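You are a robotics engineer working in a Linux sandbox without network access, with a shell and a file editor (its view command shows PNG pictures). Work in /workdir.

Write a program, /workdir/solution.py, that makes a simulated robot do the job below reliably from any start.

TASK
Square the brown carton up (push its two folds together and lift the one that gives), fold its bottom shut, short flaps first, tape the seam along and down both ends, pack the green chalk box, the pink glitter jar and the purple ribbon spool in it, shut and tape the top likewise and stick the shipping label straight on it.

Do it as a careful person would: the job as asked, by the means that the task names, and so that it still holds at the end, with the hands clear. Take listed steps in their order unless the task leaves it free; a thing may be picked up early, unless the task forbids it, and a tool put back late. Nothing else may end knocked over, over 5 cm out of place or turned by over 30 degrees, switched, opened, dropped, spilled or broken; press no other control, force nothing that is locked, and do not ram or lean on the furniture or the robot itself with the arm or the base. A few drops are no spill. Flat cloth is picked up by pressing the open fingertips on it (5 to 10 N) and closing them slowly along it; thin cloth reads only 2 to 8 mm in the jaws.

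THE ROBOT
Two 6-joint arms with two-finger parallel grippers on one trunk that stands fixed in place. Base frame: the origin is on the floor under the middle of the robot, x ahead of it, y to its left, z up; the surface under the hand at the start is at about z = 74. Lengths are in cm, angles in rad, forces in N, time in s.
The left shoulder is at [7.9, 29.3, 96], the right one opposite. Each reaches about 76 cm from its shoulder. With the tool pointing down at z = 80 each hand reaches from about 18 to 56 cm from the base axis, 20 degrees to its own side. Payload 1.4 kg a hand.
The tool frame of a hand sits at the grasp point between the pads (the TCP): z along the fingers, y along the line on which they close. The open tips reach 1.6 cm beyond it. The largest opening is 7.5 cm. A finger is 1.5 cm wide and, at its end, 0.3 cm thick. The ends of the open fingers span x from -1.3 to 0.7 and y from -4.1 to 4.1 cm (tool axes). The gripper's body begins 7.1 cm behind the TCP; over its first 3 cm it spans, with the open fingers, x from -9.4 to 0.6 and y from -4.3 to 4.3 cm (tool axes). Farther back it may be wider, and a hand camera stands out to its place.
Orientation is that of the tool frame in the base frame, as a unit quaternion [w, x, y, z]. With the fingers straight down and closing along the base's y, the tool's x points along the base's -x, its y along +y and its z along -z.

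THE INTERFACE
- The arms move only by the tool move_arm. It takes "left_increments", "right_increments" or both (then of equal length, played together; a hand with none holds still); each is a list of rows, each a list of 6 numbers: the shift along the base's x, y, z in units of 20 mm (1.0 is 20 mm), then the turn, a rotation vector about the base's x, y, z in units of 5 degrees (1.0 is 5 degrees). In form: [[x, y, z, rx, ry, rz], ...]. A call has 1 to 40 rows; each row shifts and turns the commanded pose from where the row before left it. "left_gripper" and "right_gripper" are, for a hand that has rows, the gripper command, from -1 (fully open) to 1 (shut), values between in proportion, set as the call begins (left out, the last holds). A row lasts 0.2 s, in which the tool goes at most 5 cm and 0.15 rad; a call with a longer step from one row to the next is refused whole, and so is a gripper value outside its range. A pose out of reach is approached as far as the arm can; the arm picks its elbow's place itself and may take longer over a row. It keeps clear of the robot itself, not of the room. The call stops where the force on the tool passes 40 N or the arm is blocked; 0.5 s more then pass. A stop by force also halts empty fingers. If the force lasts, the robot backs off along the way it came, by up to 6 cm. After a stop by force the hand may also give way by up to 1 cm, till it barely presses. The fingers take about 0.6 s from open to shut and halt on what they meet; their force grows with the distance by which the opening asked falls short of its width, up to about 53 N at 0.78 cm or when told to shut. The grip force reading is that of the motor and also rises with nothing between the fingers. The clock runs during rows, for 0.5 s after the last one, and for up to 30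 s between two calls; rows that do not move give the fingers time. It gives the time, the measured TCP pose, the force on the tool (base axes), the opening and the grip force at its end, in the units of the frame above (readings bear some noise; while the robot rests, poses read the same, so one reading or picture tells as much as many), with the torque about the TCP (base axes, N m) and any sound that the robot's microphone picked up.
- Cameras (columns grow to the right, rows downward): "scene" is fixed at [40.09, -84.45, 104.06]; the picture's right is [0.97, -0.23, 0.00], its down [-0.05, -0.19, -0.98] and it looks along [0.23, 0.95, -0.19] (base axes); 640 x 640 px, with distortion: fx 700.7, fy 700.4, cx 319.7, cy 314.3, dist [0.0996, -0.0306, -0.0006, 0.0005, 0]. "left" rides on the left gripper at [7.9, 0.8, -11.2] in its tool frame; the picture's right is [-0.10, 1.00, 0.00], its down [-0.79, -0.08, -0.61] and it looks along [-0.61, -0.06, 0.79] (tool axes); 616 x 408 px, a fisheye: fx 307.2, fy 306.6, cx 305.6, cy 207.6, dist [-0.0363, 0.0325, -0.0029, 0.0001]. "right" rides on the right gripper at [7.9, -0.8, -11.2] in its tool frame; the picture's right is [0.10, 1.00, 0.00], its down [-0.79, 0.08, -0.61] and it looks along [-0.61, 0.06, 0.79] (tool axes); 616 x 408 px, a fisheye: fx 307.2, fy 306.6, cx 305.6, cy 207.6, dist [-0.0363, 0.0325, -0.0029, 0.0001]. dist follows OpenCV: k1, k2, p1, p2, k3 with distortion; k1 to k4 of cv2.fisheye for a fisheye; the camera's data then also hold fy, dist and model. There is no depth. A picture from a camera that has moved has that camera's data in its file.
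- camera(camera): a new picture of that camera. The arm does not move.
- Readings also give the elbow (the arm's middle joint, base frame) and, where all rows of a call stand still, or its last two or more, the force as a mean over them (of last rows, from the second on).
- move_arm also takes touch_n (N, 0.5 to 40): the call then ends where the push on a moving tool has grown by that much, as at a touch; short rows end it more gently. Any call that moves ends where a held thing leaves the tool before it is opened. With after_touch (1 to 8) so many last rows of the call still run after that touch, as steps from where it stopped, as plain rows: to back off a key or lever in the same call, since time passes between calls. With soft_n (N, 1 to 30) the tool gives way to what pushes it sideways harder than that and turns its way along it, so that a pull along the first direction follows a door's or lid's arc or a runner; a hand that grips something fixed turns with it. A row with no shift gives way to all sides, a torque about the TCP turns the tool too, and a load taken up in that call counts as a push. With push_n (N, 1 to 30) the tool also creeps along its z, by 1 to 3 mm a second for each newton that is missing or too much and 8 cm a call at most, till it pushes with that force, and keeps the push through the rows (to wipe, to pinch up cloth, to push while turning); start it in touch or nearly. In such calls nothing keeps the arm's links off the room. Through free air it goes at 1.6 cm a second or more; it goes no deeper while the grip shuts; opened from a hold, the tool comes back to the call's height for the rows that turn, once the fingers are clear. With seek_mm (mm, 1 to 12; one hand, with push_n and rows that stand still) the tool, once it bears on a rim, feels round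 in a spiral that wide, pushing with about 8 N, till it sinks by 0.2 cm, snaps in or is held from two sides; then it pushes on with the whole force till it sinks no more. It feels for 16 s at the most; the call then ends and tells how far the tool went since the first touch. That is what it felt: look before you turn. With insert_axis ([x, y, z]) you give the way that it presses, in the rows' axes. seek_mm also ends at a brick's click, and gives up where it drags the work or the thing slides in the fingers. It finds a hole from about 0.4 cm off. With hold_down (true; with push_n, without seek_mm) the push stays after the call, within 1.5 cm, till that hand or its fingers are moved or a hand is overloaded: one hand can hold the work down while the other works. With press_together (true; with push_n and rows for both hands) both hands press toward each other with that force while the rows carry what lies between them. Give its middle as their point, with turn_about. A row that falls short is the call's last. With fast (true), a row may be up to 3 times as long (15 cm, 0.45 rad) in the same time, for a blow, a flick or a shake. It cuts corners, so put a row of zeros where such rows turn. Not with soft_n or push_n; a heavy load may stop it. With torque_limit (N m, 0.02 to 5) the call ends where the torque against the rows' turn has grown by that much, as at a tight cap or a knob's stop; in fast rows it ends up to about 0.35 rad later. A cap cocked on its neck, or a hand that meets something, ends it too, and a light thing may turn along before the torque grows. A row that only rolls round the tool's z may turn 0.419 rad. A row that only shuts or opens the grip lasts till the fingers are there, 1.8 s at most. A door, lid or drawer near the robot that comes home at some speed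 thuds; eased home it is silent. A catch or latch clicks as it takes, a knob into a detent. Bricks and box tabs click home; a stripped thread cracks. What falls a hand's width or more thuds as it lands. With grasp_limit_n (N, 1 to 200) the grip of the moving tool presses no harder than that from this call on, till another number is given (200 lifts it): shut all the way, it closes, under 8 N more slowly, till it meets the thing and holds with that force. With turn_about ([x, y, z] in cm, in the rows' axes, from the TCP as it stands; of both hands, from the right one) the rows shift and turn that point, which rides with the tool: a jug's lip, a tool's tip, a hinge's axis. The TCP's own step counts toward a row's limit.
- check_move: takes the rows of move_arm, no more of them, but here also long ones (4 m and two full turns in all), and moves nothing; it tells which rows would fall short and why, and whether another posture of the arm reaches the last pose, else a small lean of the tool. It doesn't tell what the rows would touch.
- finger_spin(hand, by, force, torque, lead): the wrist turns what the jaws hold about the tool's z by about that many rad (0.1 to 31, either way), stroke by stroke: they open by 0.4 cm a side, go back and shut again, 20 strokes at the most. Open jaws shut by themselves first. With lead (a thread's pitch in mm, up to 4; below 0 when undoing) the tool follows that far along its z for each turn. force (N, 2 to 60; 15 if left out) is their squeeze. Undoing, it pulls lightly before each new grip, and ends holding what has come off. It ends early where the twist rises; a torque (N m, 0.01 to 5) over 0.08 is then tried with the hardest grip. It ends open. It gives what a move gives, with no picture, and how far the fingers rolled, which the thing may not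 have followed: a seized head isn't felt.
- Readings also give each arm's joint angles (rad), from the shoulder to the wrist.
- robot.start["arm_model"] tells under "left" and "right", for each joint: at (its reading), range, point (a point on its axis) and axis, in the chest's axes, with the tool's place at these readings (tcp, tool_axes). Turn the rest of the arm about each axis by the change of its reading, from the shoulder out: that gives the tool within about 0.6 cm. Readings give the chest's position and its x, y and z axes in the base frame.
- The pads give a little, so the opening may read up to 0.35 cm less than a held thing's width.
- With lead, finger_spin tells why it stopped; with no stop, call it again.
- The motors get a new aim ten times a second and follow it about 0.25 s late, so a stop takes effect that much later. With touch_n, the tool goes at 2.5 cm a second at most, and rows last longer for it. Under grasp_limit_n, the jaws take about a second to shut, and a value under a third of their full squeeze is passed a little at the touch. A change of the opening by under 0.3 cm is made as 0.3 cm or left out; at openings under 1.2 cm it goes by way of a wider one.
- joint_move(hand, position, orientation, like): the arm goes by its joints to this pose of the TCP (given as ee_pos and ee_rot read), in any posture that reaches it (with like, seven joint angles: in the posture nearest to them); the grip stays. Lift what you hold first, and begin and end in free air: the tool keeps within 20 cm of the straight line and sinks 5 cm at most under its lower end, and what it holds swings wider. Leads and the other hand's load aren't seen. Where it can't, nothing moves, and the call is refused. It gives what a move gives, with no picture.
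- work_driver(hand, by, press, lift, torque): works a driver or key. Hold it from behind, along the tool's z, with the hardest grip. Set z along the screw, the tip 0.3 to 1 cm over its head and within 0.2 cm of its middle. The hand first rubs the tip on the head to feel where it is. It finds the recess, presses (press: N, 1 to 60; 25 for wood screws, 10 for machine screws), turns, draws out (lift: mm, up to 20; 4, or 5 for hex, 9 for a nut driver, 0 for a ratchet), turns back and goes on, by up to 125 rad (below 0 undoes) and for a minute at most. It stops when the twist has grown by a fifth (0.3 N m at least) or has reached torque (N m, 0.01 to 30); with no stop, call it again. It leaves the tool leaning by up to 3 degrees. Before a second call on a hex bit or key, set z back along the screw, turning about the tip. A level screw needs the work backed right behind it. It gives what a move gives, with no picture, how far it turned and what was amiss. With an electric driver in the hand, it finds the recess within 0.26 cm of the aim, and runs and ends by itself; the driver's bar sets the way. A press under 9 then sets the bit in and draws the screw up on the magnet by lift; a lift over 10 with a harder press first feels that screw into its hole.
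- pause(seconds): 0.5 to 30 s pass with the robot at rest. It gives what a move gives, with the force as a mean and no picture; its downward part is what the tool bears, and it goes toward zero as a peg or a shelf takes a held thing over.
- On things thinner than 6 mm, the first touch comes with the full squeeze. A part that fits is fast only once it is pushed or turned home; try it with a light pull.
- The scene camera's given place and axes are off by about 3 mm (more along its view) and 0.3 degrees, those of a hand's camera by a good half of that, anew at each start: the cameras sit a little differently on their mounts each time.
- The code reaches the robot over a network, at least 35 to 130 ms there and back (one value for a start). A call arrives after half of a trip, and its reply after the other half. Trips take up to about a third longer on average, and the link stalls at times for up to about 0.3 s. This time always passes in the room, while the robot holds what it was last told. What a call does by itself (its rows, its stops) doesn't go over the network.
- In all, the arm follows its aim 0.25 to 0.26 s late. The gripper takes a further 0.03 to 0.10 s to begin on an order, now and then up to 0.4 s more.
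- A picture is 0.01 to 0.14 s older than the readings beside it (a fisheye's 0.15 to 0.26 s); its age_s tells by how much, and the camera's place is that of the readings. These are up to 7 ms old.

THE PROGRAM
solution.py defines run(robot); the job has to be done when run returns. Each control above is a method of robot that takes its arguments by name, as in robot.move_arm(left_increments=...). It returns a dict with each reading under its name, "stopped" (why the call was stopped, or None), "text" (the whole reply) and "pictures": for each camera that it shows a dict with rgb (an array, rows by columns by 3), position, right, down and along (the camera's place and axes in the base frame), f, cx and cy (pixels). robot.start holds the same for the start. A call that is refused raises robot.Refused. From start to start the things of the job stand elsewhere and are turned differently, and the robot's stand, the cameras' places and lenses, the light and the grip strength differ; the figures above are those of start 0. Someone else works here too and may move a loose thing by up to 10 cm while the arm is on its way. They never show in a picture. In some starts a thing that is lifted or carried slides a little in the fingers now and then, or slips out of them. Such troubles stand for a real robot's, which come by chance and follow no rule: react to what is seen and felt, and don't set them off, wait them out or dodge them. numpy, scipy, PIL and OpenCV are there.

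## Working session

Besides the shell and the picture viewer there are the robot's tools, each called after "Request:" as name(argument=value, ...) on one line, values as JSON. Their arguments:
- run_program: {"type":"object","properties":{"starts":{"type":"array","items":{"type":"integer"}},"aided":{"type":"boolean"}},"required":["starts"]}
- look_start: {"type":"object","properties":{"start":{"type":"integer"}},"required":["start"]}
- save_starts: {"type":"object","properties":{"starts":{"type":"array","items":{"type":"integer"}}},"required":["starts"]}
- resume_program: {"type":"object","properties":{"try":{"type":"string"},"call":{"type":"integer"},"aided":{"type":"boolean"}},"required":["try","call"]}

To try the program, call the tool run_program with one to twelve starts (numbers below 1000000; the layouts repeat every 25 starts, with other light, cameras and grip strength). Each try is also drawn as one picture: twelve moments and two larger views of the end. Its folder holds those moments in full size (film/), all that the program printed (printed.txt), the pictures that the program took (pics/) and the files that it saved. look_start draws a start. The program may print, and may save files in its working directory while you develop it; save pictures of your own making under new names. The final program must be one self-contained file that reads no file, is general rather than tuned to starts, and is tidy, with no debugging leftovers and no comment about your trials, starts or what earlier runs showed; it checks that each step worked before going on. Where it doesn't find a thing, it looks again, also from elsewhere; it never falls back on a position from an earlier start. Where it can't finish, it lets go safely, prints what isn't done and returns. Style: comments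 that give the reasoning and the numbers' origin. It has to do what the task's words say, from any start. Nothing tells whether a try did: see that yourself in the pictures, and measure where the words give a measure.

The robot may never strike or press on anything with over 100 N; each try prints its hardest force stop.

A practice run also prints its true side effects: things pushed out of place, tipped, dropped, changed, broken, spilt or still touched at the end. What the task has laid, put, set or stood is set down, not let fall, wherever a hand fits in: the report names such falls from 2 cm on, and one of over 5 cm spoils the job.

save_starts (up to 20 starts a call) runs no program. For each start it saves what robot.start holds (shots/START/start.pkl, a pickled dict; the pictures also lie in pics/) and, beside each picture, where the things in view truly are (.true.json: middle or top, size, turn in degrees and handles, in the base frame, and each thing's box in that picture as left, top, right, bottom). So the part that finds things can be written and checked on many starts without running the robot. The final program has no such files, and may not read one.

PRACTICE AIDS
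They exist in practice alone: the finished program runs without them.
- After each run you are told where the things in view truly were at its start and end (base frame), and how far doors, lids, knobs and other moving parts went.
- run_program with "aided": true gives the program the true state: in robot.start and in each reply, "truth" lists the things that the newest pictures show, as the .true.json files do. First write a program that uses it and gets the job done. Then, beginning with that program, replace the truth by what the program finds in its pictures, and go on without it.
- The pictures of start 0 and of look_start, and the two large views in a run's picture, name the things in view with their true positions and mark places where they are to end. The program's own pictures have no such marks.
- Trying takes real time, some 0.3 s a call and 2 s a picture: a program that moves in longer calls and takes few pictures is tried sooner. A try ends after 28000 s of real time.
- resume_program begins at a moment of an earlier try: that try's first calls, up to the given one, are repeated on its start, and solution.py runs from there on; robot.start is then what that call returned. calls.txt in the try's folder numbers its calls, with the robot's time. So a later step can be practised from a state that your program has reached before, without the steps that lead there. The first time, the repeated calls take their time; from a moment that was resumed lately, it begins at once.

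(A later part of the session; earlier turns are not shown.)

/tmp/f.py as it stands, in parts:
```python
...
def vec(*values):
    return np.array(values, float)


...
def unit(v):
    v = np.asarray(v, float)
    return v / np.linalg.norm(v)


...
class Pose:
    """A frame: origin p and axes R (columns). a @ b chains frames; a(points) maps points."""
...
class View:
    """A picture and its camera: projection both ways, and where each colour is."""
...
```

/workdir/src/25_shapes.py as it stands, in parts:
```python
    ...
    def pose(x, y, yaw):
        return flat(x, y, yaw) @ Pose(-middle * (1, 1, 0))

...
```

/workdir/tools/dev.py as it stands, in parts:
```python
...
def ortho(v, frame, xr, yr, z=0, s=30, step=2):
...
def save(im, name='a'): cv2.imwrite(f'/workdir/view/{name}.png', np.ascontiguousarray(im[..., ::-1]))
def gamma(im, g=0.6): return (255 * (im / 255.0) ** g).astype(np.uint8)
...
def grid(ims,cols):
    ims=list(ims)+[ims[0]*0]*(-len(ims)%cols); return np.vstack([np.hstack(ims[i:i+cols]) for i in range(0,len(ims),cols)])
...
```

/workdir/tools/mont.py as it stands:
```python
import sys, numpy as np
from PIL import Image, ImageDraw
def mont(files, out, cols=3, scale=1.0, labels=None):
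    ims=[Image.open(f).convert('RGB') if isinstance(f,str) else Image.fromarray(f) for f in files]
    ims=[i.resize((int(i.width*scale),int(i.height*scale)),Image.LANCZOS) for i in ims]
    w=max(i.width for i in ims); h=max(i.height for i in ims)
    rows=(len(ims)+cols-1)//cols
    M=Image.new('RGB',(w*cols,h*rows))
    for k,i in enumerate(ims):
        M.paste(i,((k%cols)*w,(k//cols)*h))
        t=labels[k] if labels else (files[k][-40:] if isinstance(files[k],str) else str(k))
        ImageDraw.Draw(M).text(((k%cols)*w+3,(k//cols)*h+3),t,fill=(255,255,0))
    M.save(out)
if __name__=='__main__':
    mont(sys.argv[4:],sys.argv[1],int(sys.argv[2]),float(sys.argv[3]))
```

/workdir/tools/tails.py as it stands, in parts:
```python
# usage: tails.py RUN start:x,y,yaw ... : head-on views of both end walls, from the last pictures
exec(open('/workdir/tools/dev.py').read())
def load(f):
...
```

View /workdir/view/b.png

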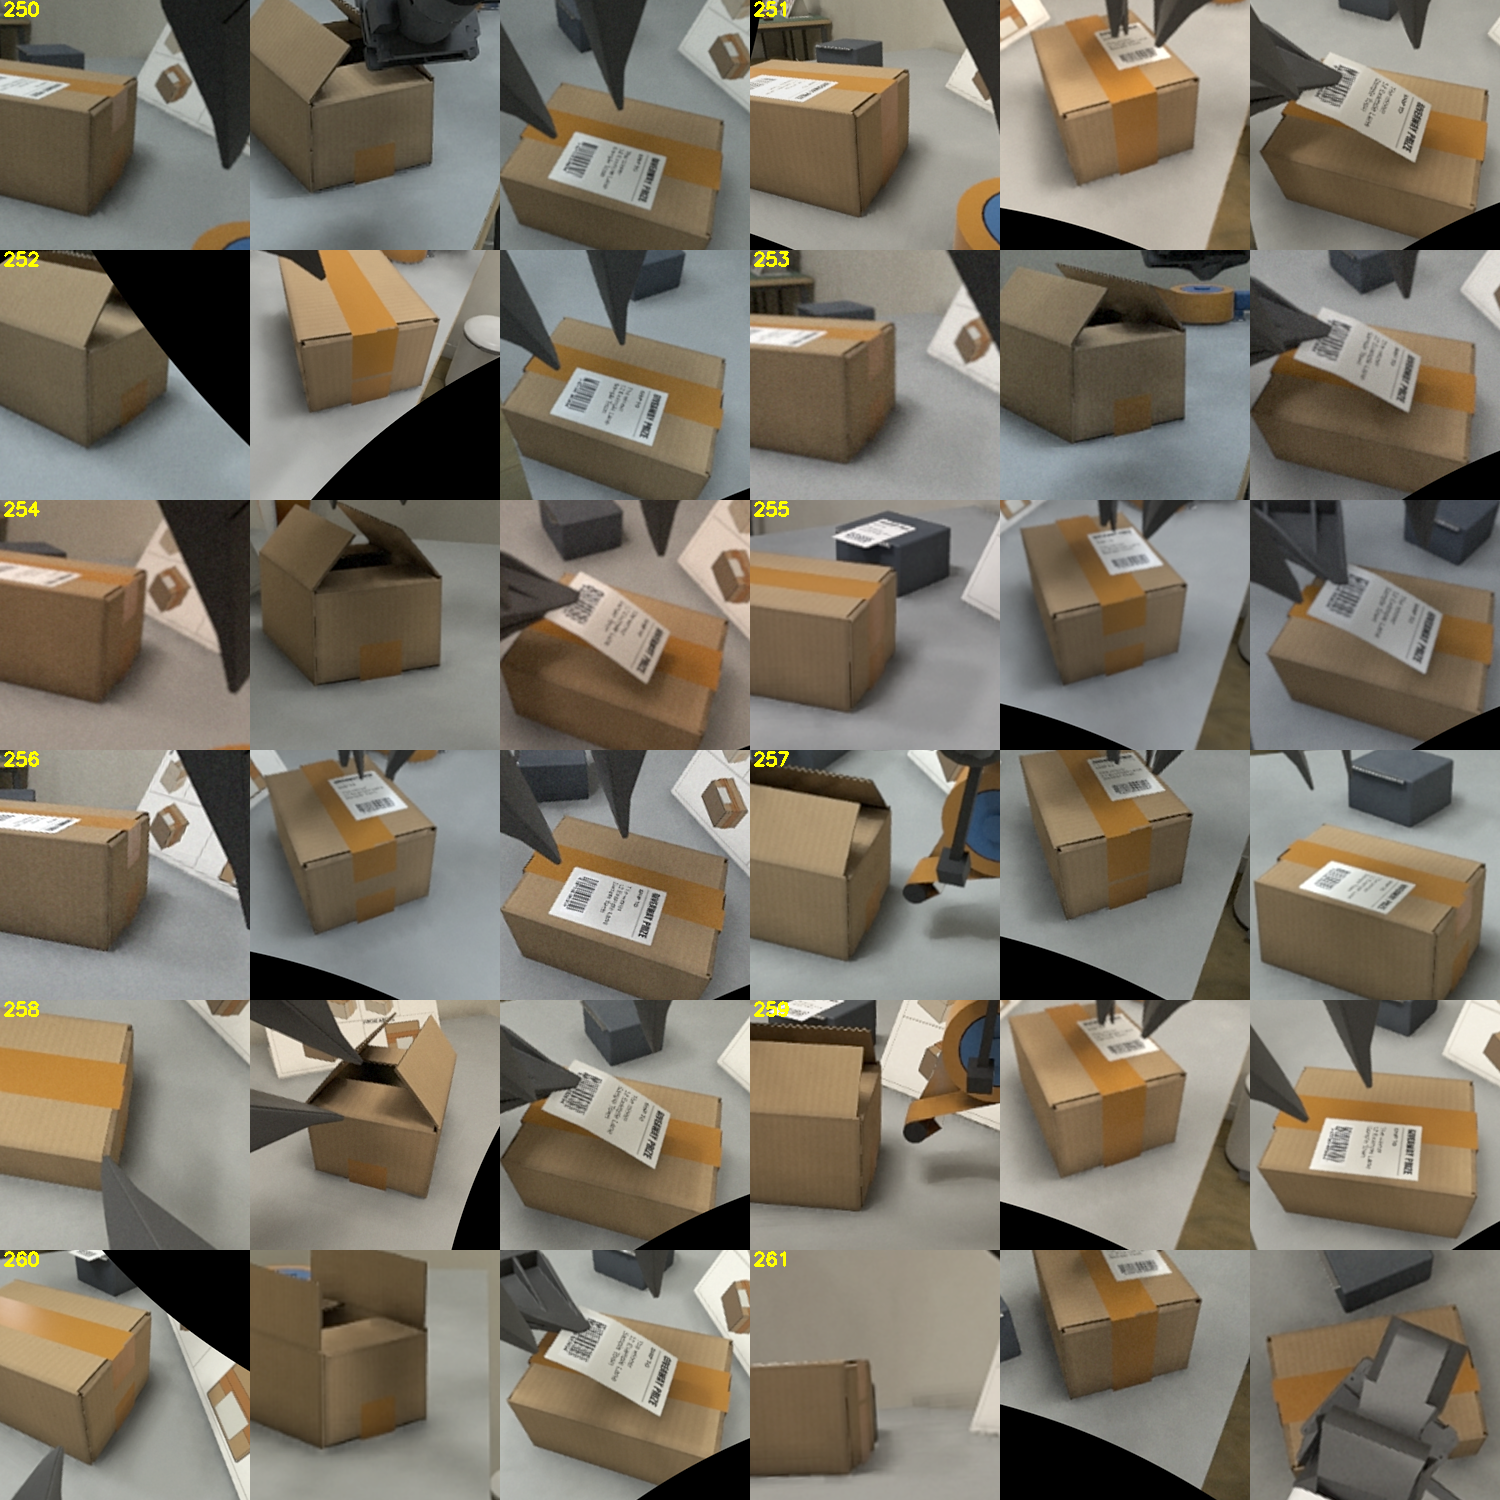

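View /workdir/view/a.png

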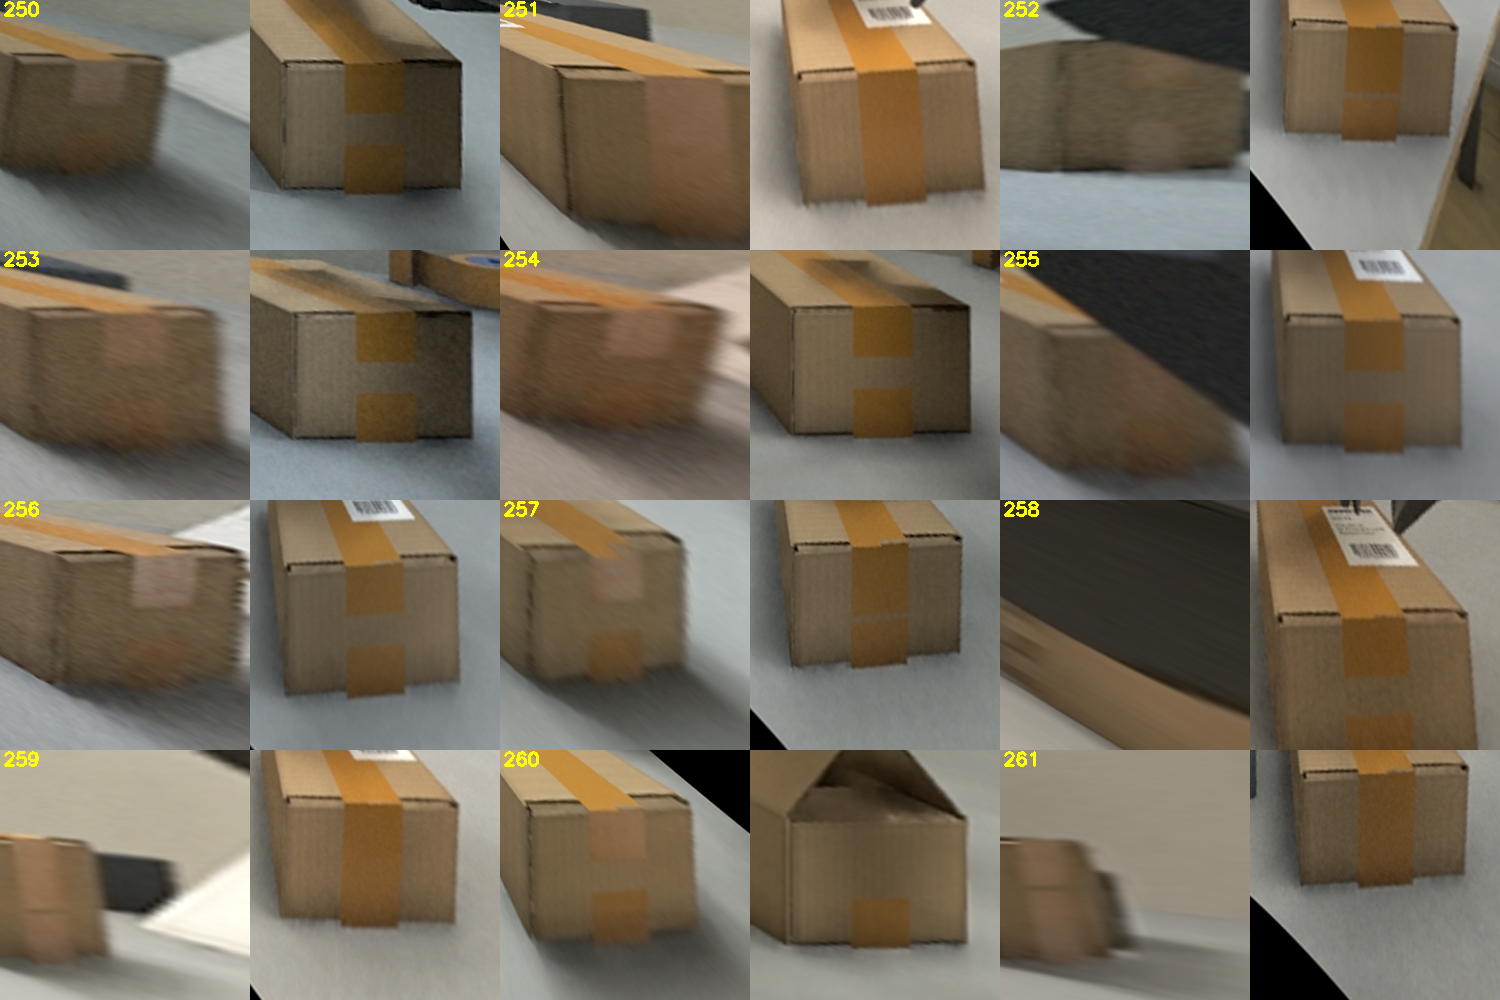

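View /workdir/runs/145_start261/film.png

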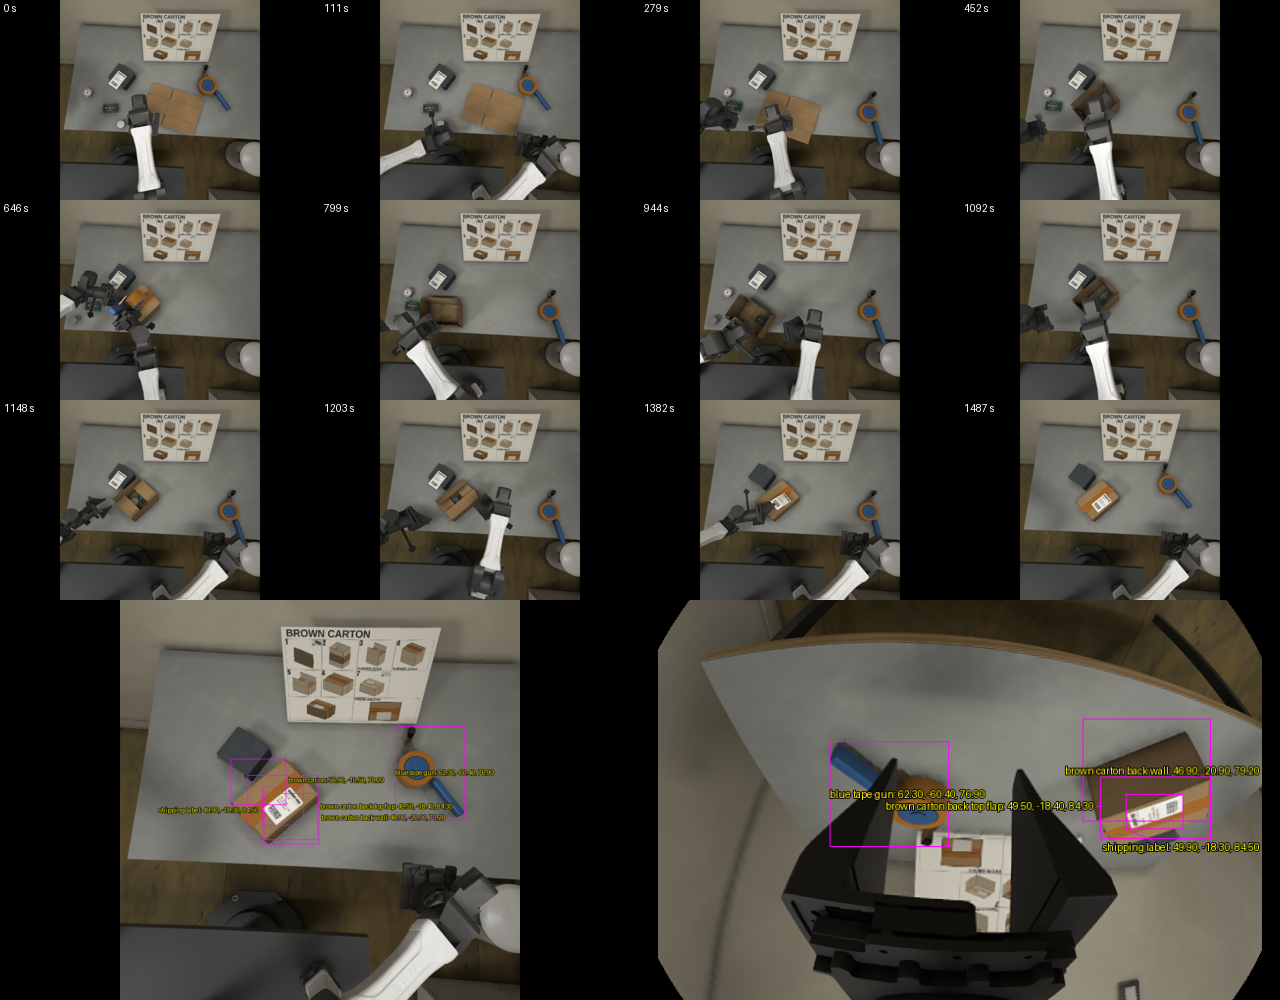

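```bash
cd /workdir; ls runs/145_start258/film runs/145_start260/film; ls runs/145_start258/pics/*.png | tail -22 | xargs -n1 basename | tr '\n' ' '; echo; ls runs/145_start260/pics/*.png | tail -22 | xargs -n1 basename | tr '\n' ' '; echo; grep -n "left the tool\|thud" runs/145_start26[01]/calls.txt | cut -c1-260
```

```text
runs/145_start258/film:
00_0s.png
01_73s.png
02_165s.png
03_292s.png
04_468s.png
05_639s.png
06_710s.png
07_841s.png
08_942s.png
09_1098s.png
10_1174s.png
11_1267s.png

runs/145_start260/film:
00_0s.png
01_75s.png
02_214s.png
03_411s.png
04_568s.png
05_726s.png
06_822s.png
07_947s.png
08_1021s.png
09_1116s.png
10_1249s.png
11_1304s.png
533_right.png 535_right.png 541_right.png 545_right.png 547_scene.png 594_left.png 596_right.png 597_scene.png 600_left.png 602_left.png 615_scene.png 617_right.png 618_scene.png 639_left.png 641_right.png 642_scene.png 645_right.png 647_right.png 649_right.png 655_right.png 667_right.png 669_right.png 
564_scene.png 567_scene.png 577_left.png 579_right.png 580_scene.png 583_right.png 585_right.png 587_right.png 593_right.png 597_right.png 599_scene.png 648_left.png 650_right.png 651_scene.png 654_left.png 656_left.png 666_scene.png 668_right.png 669_scene.png 690_left.png 692_right.png 693_scene.png 
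```

```bash
cd /workdir; cat > /tmp/t5.py <<'E'
exec(open('/workdir/tools/dev.py').read())
def load(f):
    pic=json.load(open(f)); pic['rgb']=cv2.imread(f[:-4]+'png')[...,::-1].copy(); return View(pic)
def crop(v,p,half=17,size=250):
    a=unit(p-v.pose.p); r=unit(np.cross(a,Z)) if abs(a[2])<0.98 else X; u=np.cross(r,a)
    return gamma(ortho(v,Pose(p,np.column_stack([r,u,-a])),(-half,half),(-half,half),s=size/2/half,step=0)[:size,:size],0.8)
ims=[]
for s,p,n in ((258,vec(48.8,-13.8,80),18),(260,vec(47.2,-14.2,80),12)):
    for f in sorted(glob.glob(f'/workdir/runs/145_start{s}/pics/*.json'))[-n:]:
        im=crop(load(f),p,16); cv2.putText(im,f'{s} '+f.split('/')[-1][:-5],(3,15),0,0.5,(255,255,0),1); ims.append(im)
save(grid(ims,6))
E
rm -f view/a.png; python3 /tmp/t5.py
```

```text
(no output)
```

View /workdir/view/a.png

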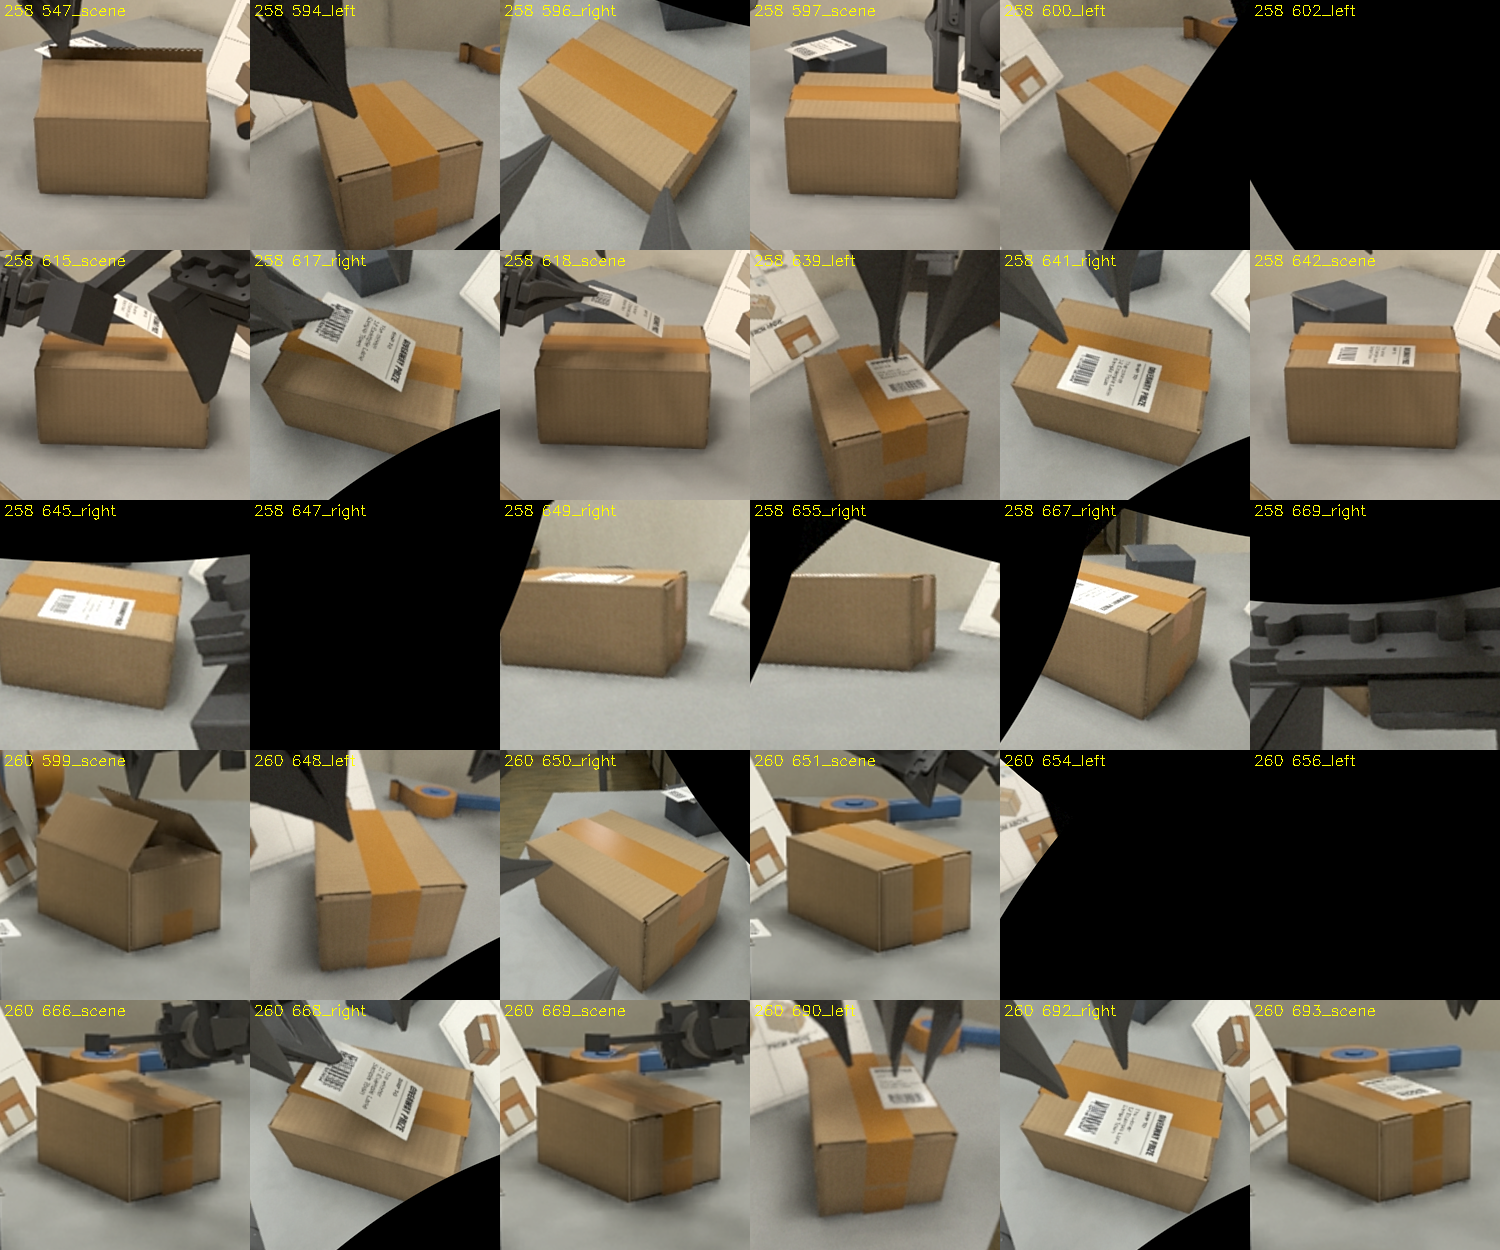

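```bash
cd /workdir; rm -f view/a.png; python3 - <<'E'
import glob,cv2,numpy as np
ims=[]
for s in range(250,262):
    f=sorted(glob.glob(f'runs/145_start{s}/film/*.png'))[-1]; im=cv2.imread(f); h,w=im.shape[:2]
    im=cv2.resize(im,(375,375),interpolation=cv2.INTER_AREA); cv2.putText(im,str(s),(3,15),0,0.6,(0,255,255),2); ims.append(im)
cv2.imwrite('view/a.png',np.vstack([np.hstack(ims[i:i+4]) for i in range(0,12,4)]))
E
cat runs/145_start261/printed.txt; head -c 600 runs/145_start261/calls.txt
```

```text
Could not make room: stopped in row 5 (left hand): the held thing left the tool; the commanded pose is now the measured one
Could not pack it: the chalk box is out of reach
The carton is packed, taped and labelled.
1 0.1 s camera
2 0.1 s camera
3 2.8 s move_arm
4 2.8 s camera
5 5.6 s move_arm
6 5.7 s camera
7 5.7 s camera
8 8.8 s move_arm
9 8.8 s camera
10 12.5 s move_arm
11 12.5 s camera
12 17.4 s move_arm
13 17.5 s camera
14 26.2 s move_arm
15 27.6 s move_arm
16 27.6 s camera
17 31.7 s move_arm
18 31.7 s camera
19 34.6 s move_arm
20 34.7 s camera
21 37.7 s move_arm
22 37.7 s camera
23 41.4 s move_arm
24 48.3 s move_arm
25 48.5 s camera
26 50.5 s move_arm
27 50.6 s camera
28 52.6 s move_arm
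29 52.7 s camera
30 54.8 s move_arm
31 54.8 s camera
32 59.1 s move_arm
33 59.1 s camera
34 61.2 s move_arm
35 61.
```

View /workdir/view/a.png

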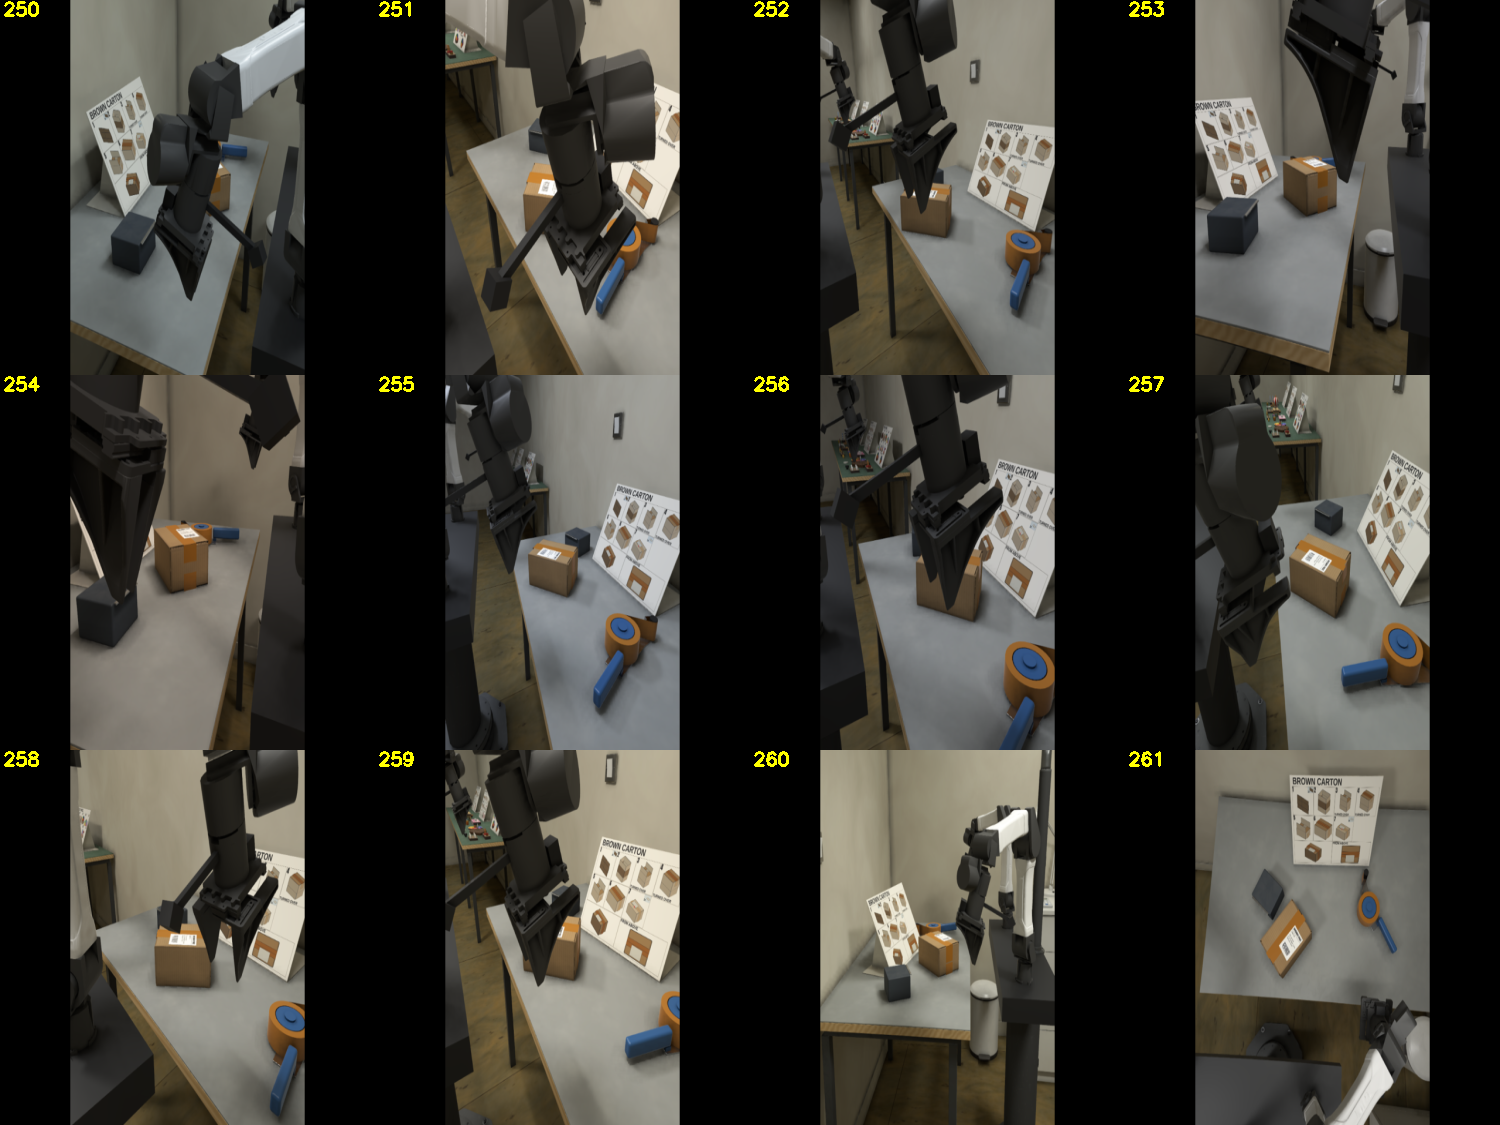

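```bash
cd /workdir; grep -n -i "DEV\|truth\|trial\|\bstart [0-9]\|earlier\|\bruns\b\|pickle\|open(\|debug\|TODO\|layout" solution.py | cut -c1-170; echo ---; grep -n "print(" solution.py | cut -c1-170; echo ---; sed -n 1,60p solution.py; cat src/90_main.py | grep -v "# DEV"
```

```text
315:        """Runs paths (side -> a pose for each row). gaps: jaw openings, cm. pushes: forces that
2189:    """The ease of the best grip on a thing at pose, and that grip; of equals, the earlier lean."""
---
2406:        print("The label sticks, but not straight.")
2822:            print(f"Could not {what}: {trouble}")
2837:    print("Not done: " + ", ".join(what for what, _ in steps) if steps else "The carton is packed, taped and labelled.")
---
"""Square, tape, pack, seal and label a shipping carton with two soft arms.

The arms' readings are some degrees off and their force readings are mostly friction. So both
arms are first calibrated on the flat carton's outline; from then on a push is made by
commanding the give that it takes, and a touch is told by how far the tool lags. Every thing
is found by fitting its shape to the pictures, and looked at again after each move.

Lengths are in cm and forces in N. Joint angles are in rad, all other angles in degrees.
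The steps of the job are listed in STEPS, at the end.
"""
from contextlib import suppress
from copy import copy
from itertools import islice, product

import cv2
import numpy as np
from scipy.ndimage import gaussian_filter, map_coordinates, maximum_filter, uniform_filter
from scipy.optimize import least_squares, minimize
from scipy.spatial.distance import cdist
from scipy.spatial.transform import Rotation

TABLE = 74.0  # height of the work top, cm
SIDES = {"left": 1, "right": -1}  # the sign of y on each arm's side
OTHER = {"left": "right", "right": "left"}


class Trouble(Exception):
    """A step did not work."""


class NoWay(Trouble):
    """An arm cannot get to a pose from where it is."""


class Halted(Trouble):
    """The robot ended a move early: it met something, or lost what it held."""


# ---------------------------------------------------------------- geometry

def vec(*values):
    return np.array(values, float)


X, Y, Z = np.eye(3)
NO_PUSH = np.zeros(3)
DOWN = np.diag([-1.0, 1.0, -1.0])  # fingers down, closing along the base's y


def unit(v):
    v = np.asarray(v, float)
    return v / np.linalg.norm(v)


def exp(v):
    """Rotation matrix of a rotation vector (rad)."""
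    return cv2.Rodrigues(np.asarray(v, float).copy())[0]


def log(R):


# ---------------------------------------------------------------- the job
# Each step looks at what is there and does what is still missing, so it can be taken again.

class Job:
    def __init__(self, rig):
        self.rig, self.carton = rig, None
        self.new_strip = False  # whether a strip has been laid and not yet been looked at

    def look_round(self):
        survey(self.rig)

    def make_room(self):
        rig = self.rig
        self.works, working = zip(*(choose_work(rig, sealed) for sealed in (False, True)))
        self.packing, packing = choose_packing(rig, self.works)
        self.swept = np.vstack([*working, packing])
        self.squaring, squaring = choose_squaring(rig, self.works[0], self.swept)
        everything = np.vstack([self.swept, squaring, dots(rig.room["flat carton"])])
        # The nearest things first: they may bar the way to the others.
        for name in sorted(ITEMS, key=lambda name: np.hypot(*(rig.things[name].p[:2] - (6, 30)))):
            if clear_item(rig, name, everything, self.packing) < 2:
                raise Trouble(f"found no place for the {name}")
        # The gun is turned on the table for the working grip; at once if it is in the way anyhow.
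        grip = carry_grip(rig, rig.things["gun"])
        self.stage, _ = choose("lay the gun", gun_places(rig, self.swept, (grip, WORK_GRIP)))
        if to_block(squaring, *rig.room["gun"]) < 1.5:
            both = [option for option in gun_places(rig, everything, (grip, WORK_GRIP)) if option[0] > 0.85]
            grips = [other for other in CARRY_GRIPS if other is grip
                     or min(rig.margin("right", place @ other) for place in (rig.things["gun"], self.stage)) > 0.15]
            aside, _ = choose("lay the gun aside",
                              both or [option for grip in grips for option in gun_places(rig, everything, [grip])])
            self.stage = aside if both else self.stage
            move_gun(rig, aside)

    def square(self):
        rig = self.rig
        if "flat carton" in rig.room:
            for _ in range(8):
                now = measure_flat(rig)
                least = 0.1 if alike(now, self.squaring, 0.8, 3) else 0.4  # sliding gets it no nearer than that
                if alike(now, self.squaring, 2.2, 7) and judge(rig, *squaring_needs(now))[0] > least:
                    break
                drag_flat(rig, self.squaring)
            else:
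                raise Trouble("the flat carton does not slide into place")
            self.carton = square_up(rig)
        see_carton(rig, self.carton)

    def lift_or_slide(self, home):
        """Stands the lying carton up by a flap; where no hand can do that, slides it toward home."""
        rig, carton = self.rig, self.carton
        # All the way from the work place to the packing place is clear.
        for place in (self.works[0].toward(self.packing, t) for t in (0, 0.33, 0.67, 1)):
            if way := standing_way(rig, carton, place):
                stand_up(rig, carton, place, *way)
                break
        else:
            drag_lying(rig, carton, home)
        see_carton(rig, carton)

    def stand(self):
        for _ in range(4):
            if not self.carton.lying:
                return
            self.lift_or_slide(self.squaring @ Pose(SQUARED * X))
        raise Trouble("the carton still lies")

    def bring(self, place, cm, degrees):
        """Carries the open carton to place; each try may leave it a little more off."""
        for slack in (1, 1, 1.3, 1.6, 2):
            if alike(self.carton.place, place, slack * cm, slack * degrees):
                return
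            carry_carton(self.rig, self.carton, place)
            see_carton(self.rig, self.carton)
        raise Trouble("the carton does not come to stand where it should")

    def align(self):
        """With its long flaps bent the carton cannot be carried, but pushed back to its heading."""
        for _ in range(3):
            turn = heading(self.carton.place.R.T @ self.works[self.carton.sealed].R[:, 0])
            if abs(turn) < 8:
                return
            nudge(self.rig, self.carton, np.clip(turn, -20, 20))
            see_carton(self.rig, self.carton)

    def fold(self):
        rig, carton, slid = self.rig, self.carton, 0
        for _ in range(8):
            self.stand()
            if carton.flaps[2:].max() < 20:
                self.bring(self.works[carton.sealed], 1.8, 4)
            else:
                self.align()
            # A short flap that stands too high would bar a long one. It hardly shows against the card,
            # but lacks 10 degrees for each cm that the carton has slid along its seam as it was folded.
            if carton.flaps[:2].min() < 70 or slid > 1.2:
                before, new = carton.place, carton.flaps[:2].min() < 70
                fold_short(rig, carton)
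                see_carton(rig, carton)
                slid = new * abs(before.inv()(carton.place.p)[0])
            elif carton.flaps[2:].min() < 30:  # the open fingers reach over the edge of one that leans so far
                crease_long(rig, carton, -1 if carton.flaps[3] < 30 else 1)
                see_carton(rig, carton)
            else:
                return
        raise Trouble("the flaps do not stay folded")

    def tape(self):
        rig, carton = self.rig, self.carton
        if not self.new_strip:  # else the gun has only slipped out on its way back
            self.fold()  # a failed try may have bent a flap back
            park(rig, "left")
            move_gun(rig, self.stage)
            take_gun(rig, lambda gun: WORK_GRIP)
            tape_seam(rig, carton)
            self.new_strip = True
            lay_gun(rig, self.stage)
        views = see_carton(rig, carton)
        self.new_strip = False
        if carton.flaps[2:].min() < 70:
            raise Trouble("the tape does not hold the flaps")
        check_tape(views, carton)
        carton.flaps[:], carton.taped = 90, True

    def turn_over(self):
        rig, carton = self.rig, self.carton
        halfway = self.works[0] @ Pose(-3 * Y)  # it lies 3 cm beyond the work place, so as to end there
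        move_gun(rig, self.stage)  # if it has fallen, it may be in the way
        for _ in range(6):
            if carton.sealed and not carton.lying:
                return
            if carton.lying and not alike(carton.place, halfway, 5, 15):  # both hands cannot get at it there
                self.lift_or_slide(halfway)
            else:
                if not carton.lying:
                    self.align()
                quarter_turn(rig, carton, self.works[0] if carton.lying else halfway)
                see_carton(rig, carton)
        raise Trouble("the carton does not turn over")

    def at_hand(self, name):
        """Gets the carton and a thing to where that can be packed; tells whether the hand has room for it."""
        rig = self.rig
        self.bring(self.packing, 2.5, 8)
        if handiest(rig, "left", name, rig.things[name], MOVING_LEANS)[0] < 0.6:  # the carton bars the way
            self.bring(self.works[1], 2.5, 8)
            clear_item(rig, name, self.swept, self.packing)
            self.bring(self.packing, 2.5, 8)
        clear_item(rig, name, dots(rig.room["carton"]), self.carton.place)
        return handiest(rig, "left", name, rig.things[name], PACKING_LEANS)[0] > 0

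    def pack(self):
        rig, carton = self.rig, self.carton
        for name in ITEMS:  # one that has slipped from the fingers over the carton's opening is in it
            if name in rig.room and (np.abs(carton.place.inv()(rig.things[name].p))[:2] < HALF[:2] - 2).all():
                del rig.room[name]
        while names := [name for name in ITEMS if name in rig.room]:
            # One that is hemmed in waits till the others have left room.
            pack_item(rig, next(filter(self.at_hand, names), names[0]), carton)
            see_carton(rig, carton)

    def label(self):
        rig, carton = self.rig, self.carton
        if not carton.labelled:
            if not rig.arms["left"].holds:
                self.align()
                take_label(rig, carton)
            lay_label(rig, carton)
        press_label(rig, carton)

    def tidy(self):
        rig = self.rig
        park(rig, "left")
        if "gun" in rig.homes:
            home = dots(block_at("gun", rig.homes["gun"]))
            if any(to_block(home, *block) < 0 for name, block in rig.room.items() if "carton" in name):
                raise Trouble("the carton is in the gun's place")
            move_gun(rig, rig.homes["gun"])
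        park(rig, "right")

    def let_go(self):
        """After trouble: frees the hands, puts back what they carry and takes them out of the way."""
        rig = self.rig
        back_off(rig)
        for side, arm in rig.arms.items():
            name = arm.holds and arm.holds[0]
            if name == "gun" and abs(rig.gap(side) - HANDLE) < 0.4:
                lay_gun(rig, rig.things[name])
            elif name in ITEMS and holding(rig, side, name):
                set_down(rig, side, rig.things[name])
            elif name and name != "label":
                # It has slipped out, and is looked for from under the hand on.
                fallen = rig.where(side) @ arm.holds[1].inv()
                put(rig, name, flat(*numbers_of(fallen)))
                arm.empty()
        for side in SIDES:
            park(rig, side)


STEPS = [("find the things", Job.look_round), ("make room", Job.make_room), ("square the carton", Job.square),
         ("stand it up", Job.stand), ("fold its bottom", Job.fold), ("tape its bottom", Job.tape),
         ("turn it over", Job.turn_over), ("pack it", Job.pack), ("fold its top", Job.fold), ("tape its top", Job.tape),
         ("stick the label on", Job.label), ("put the gun back", Job.tidy)]


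def take_step(job, what, step):
    """Tries a step up to four times, letting go and looking at the carton anew after each failure."""
    # A fit or a choice that has nothing to go on raises one of the last three.
    troubles = Trouble, job.rig.robot.Refused, ValueError, LookupError, cv2.error
    for attempt in range(4):
        try:
            if attempt and job.carton:
                see_carton(job.rig, job.carton)
            step(job)
            return True
        except troubles as trouble:
            print(f"Could not {what}: {trouble}")
        for _ in range(3):
            with suppress(*troubles):
                job.let_go()
                break
    return False


def work(job, steps):
    """Takes the steps till one fails; the last, which tidies up, in any case."""
    *steps, last = steps
    while steps and take_step(job, *steps[0]):
        del steps[0]
    if not take_step(job, *last):
        steps.append(last)
    print("Not done: " + ", ".join(what for what, _ in steps) if steps else "The carton is packed, taped and labelled.")


def run(robot):
    work(Job(Rig(robot)), STEPS)
```

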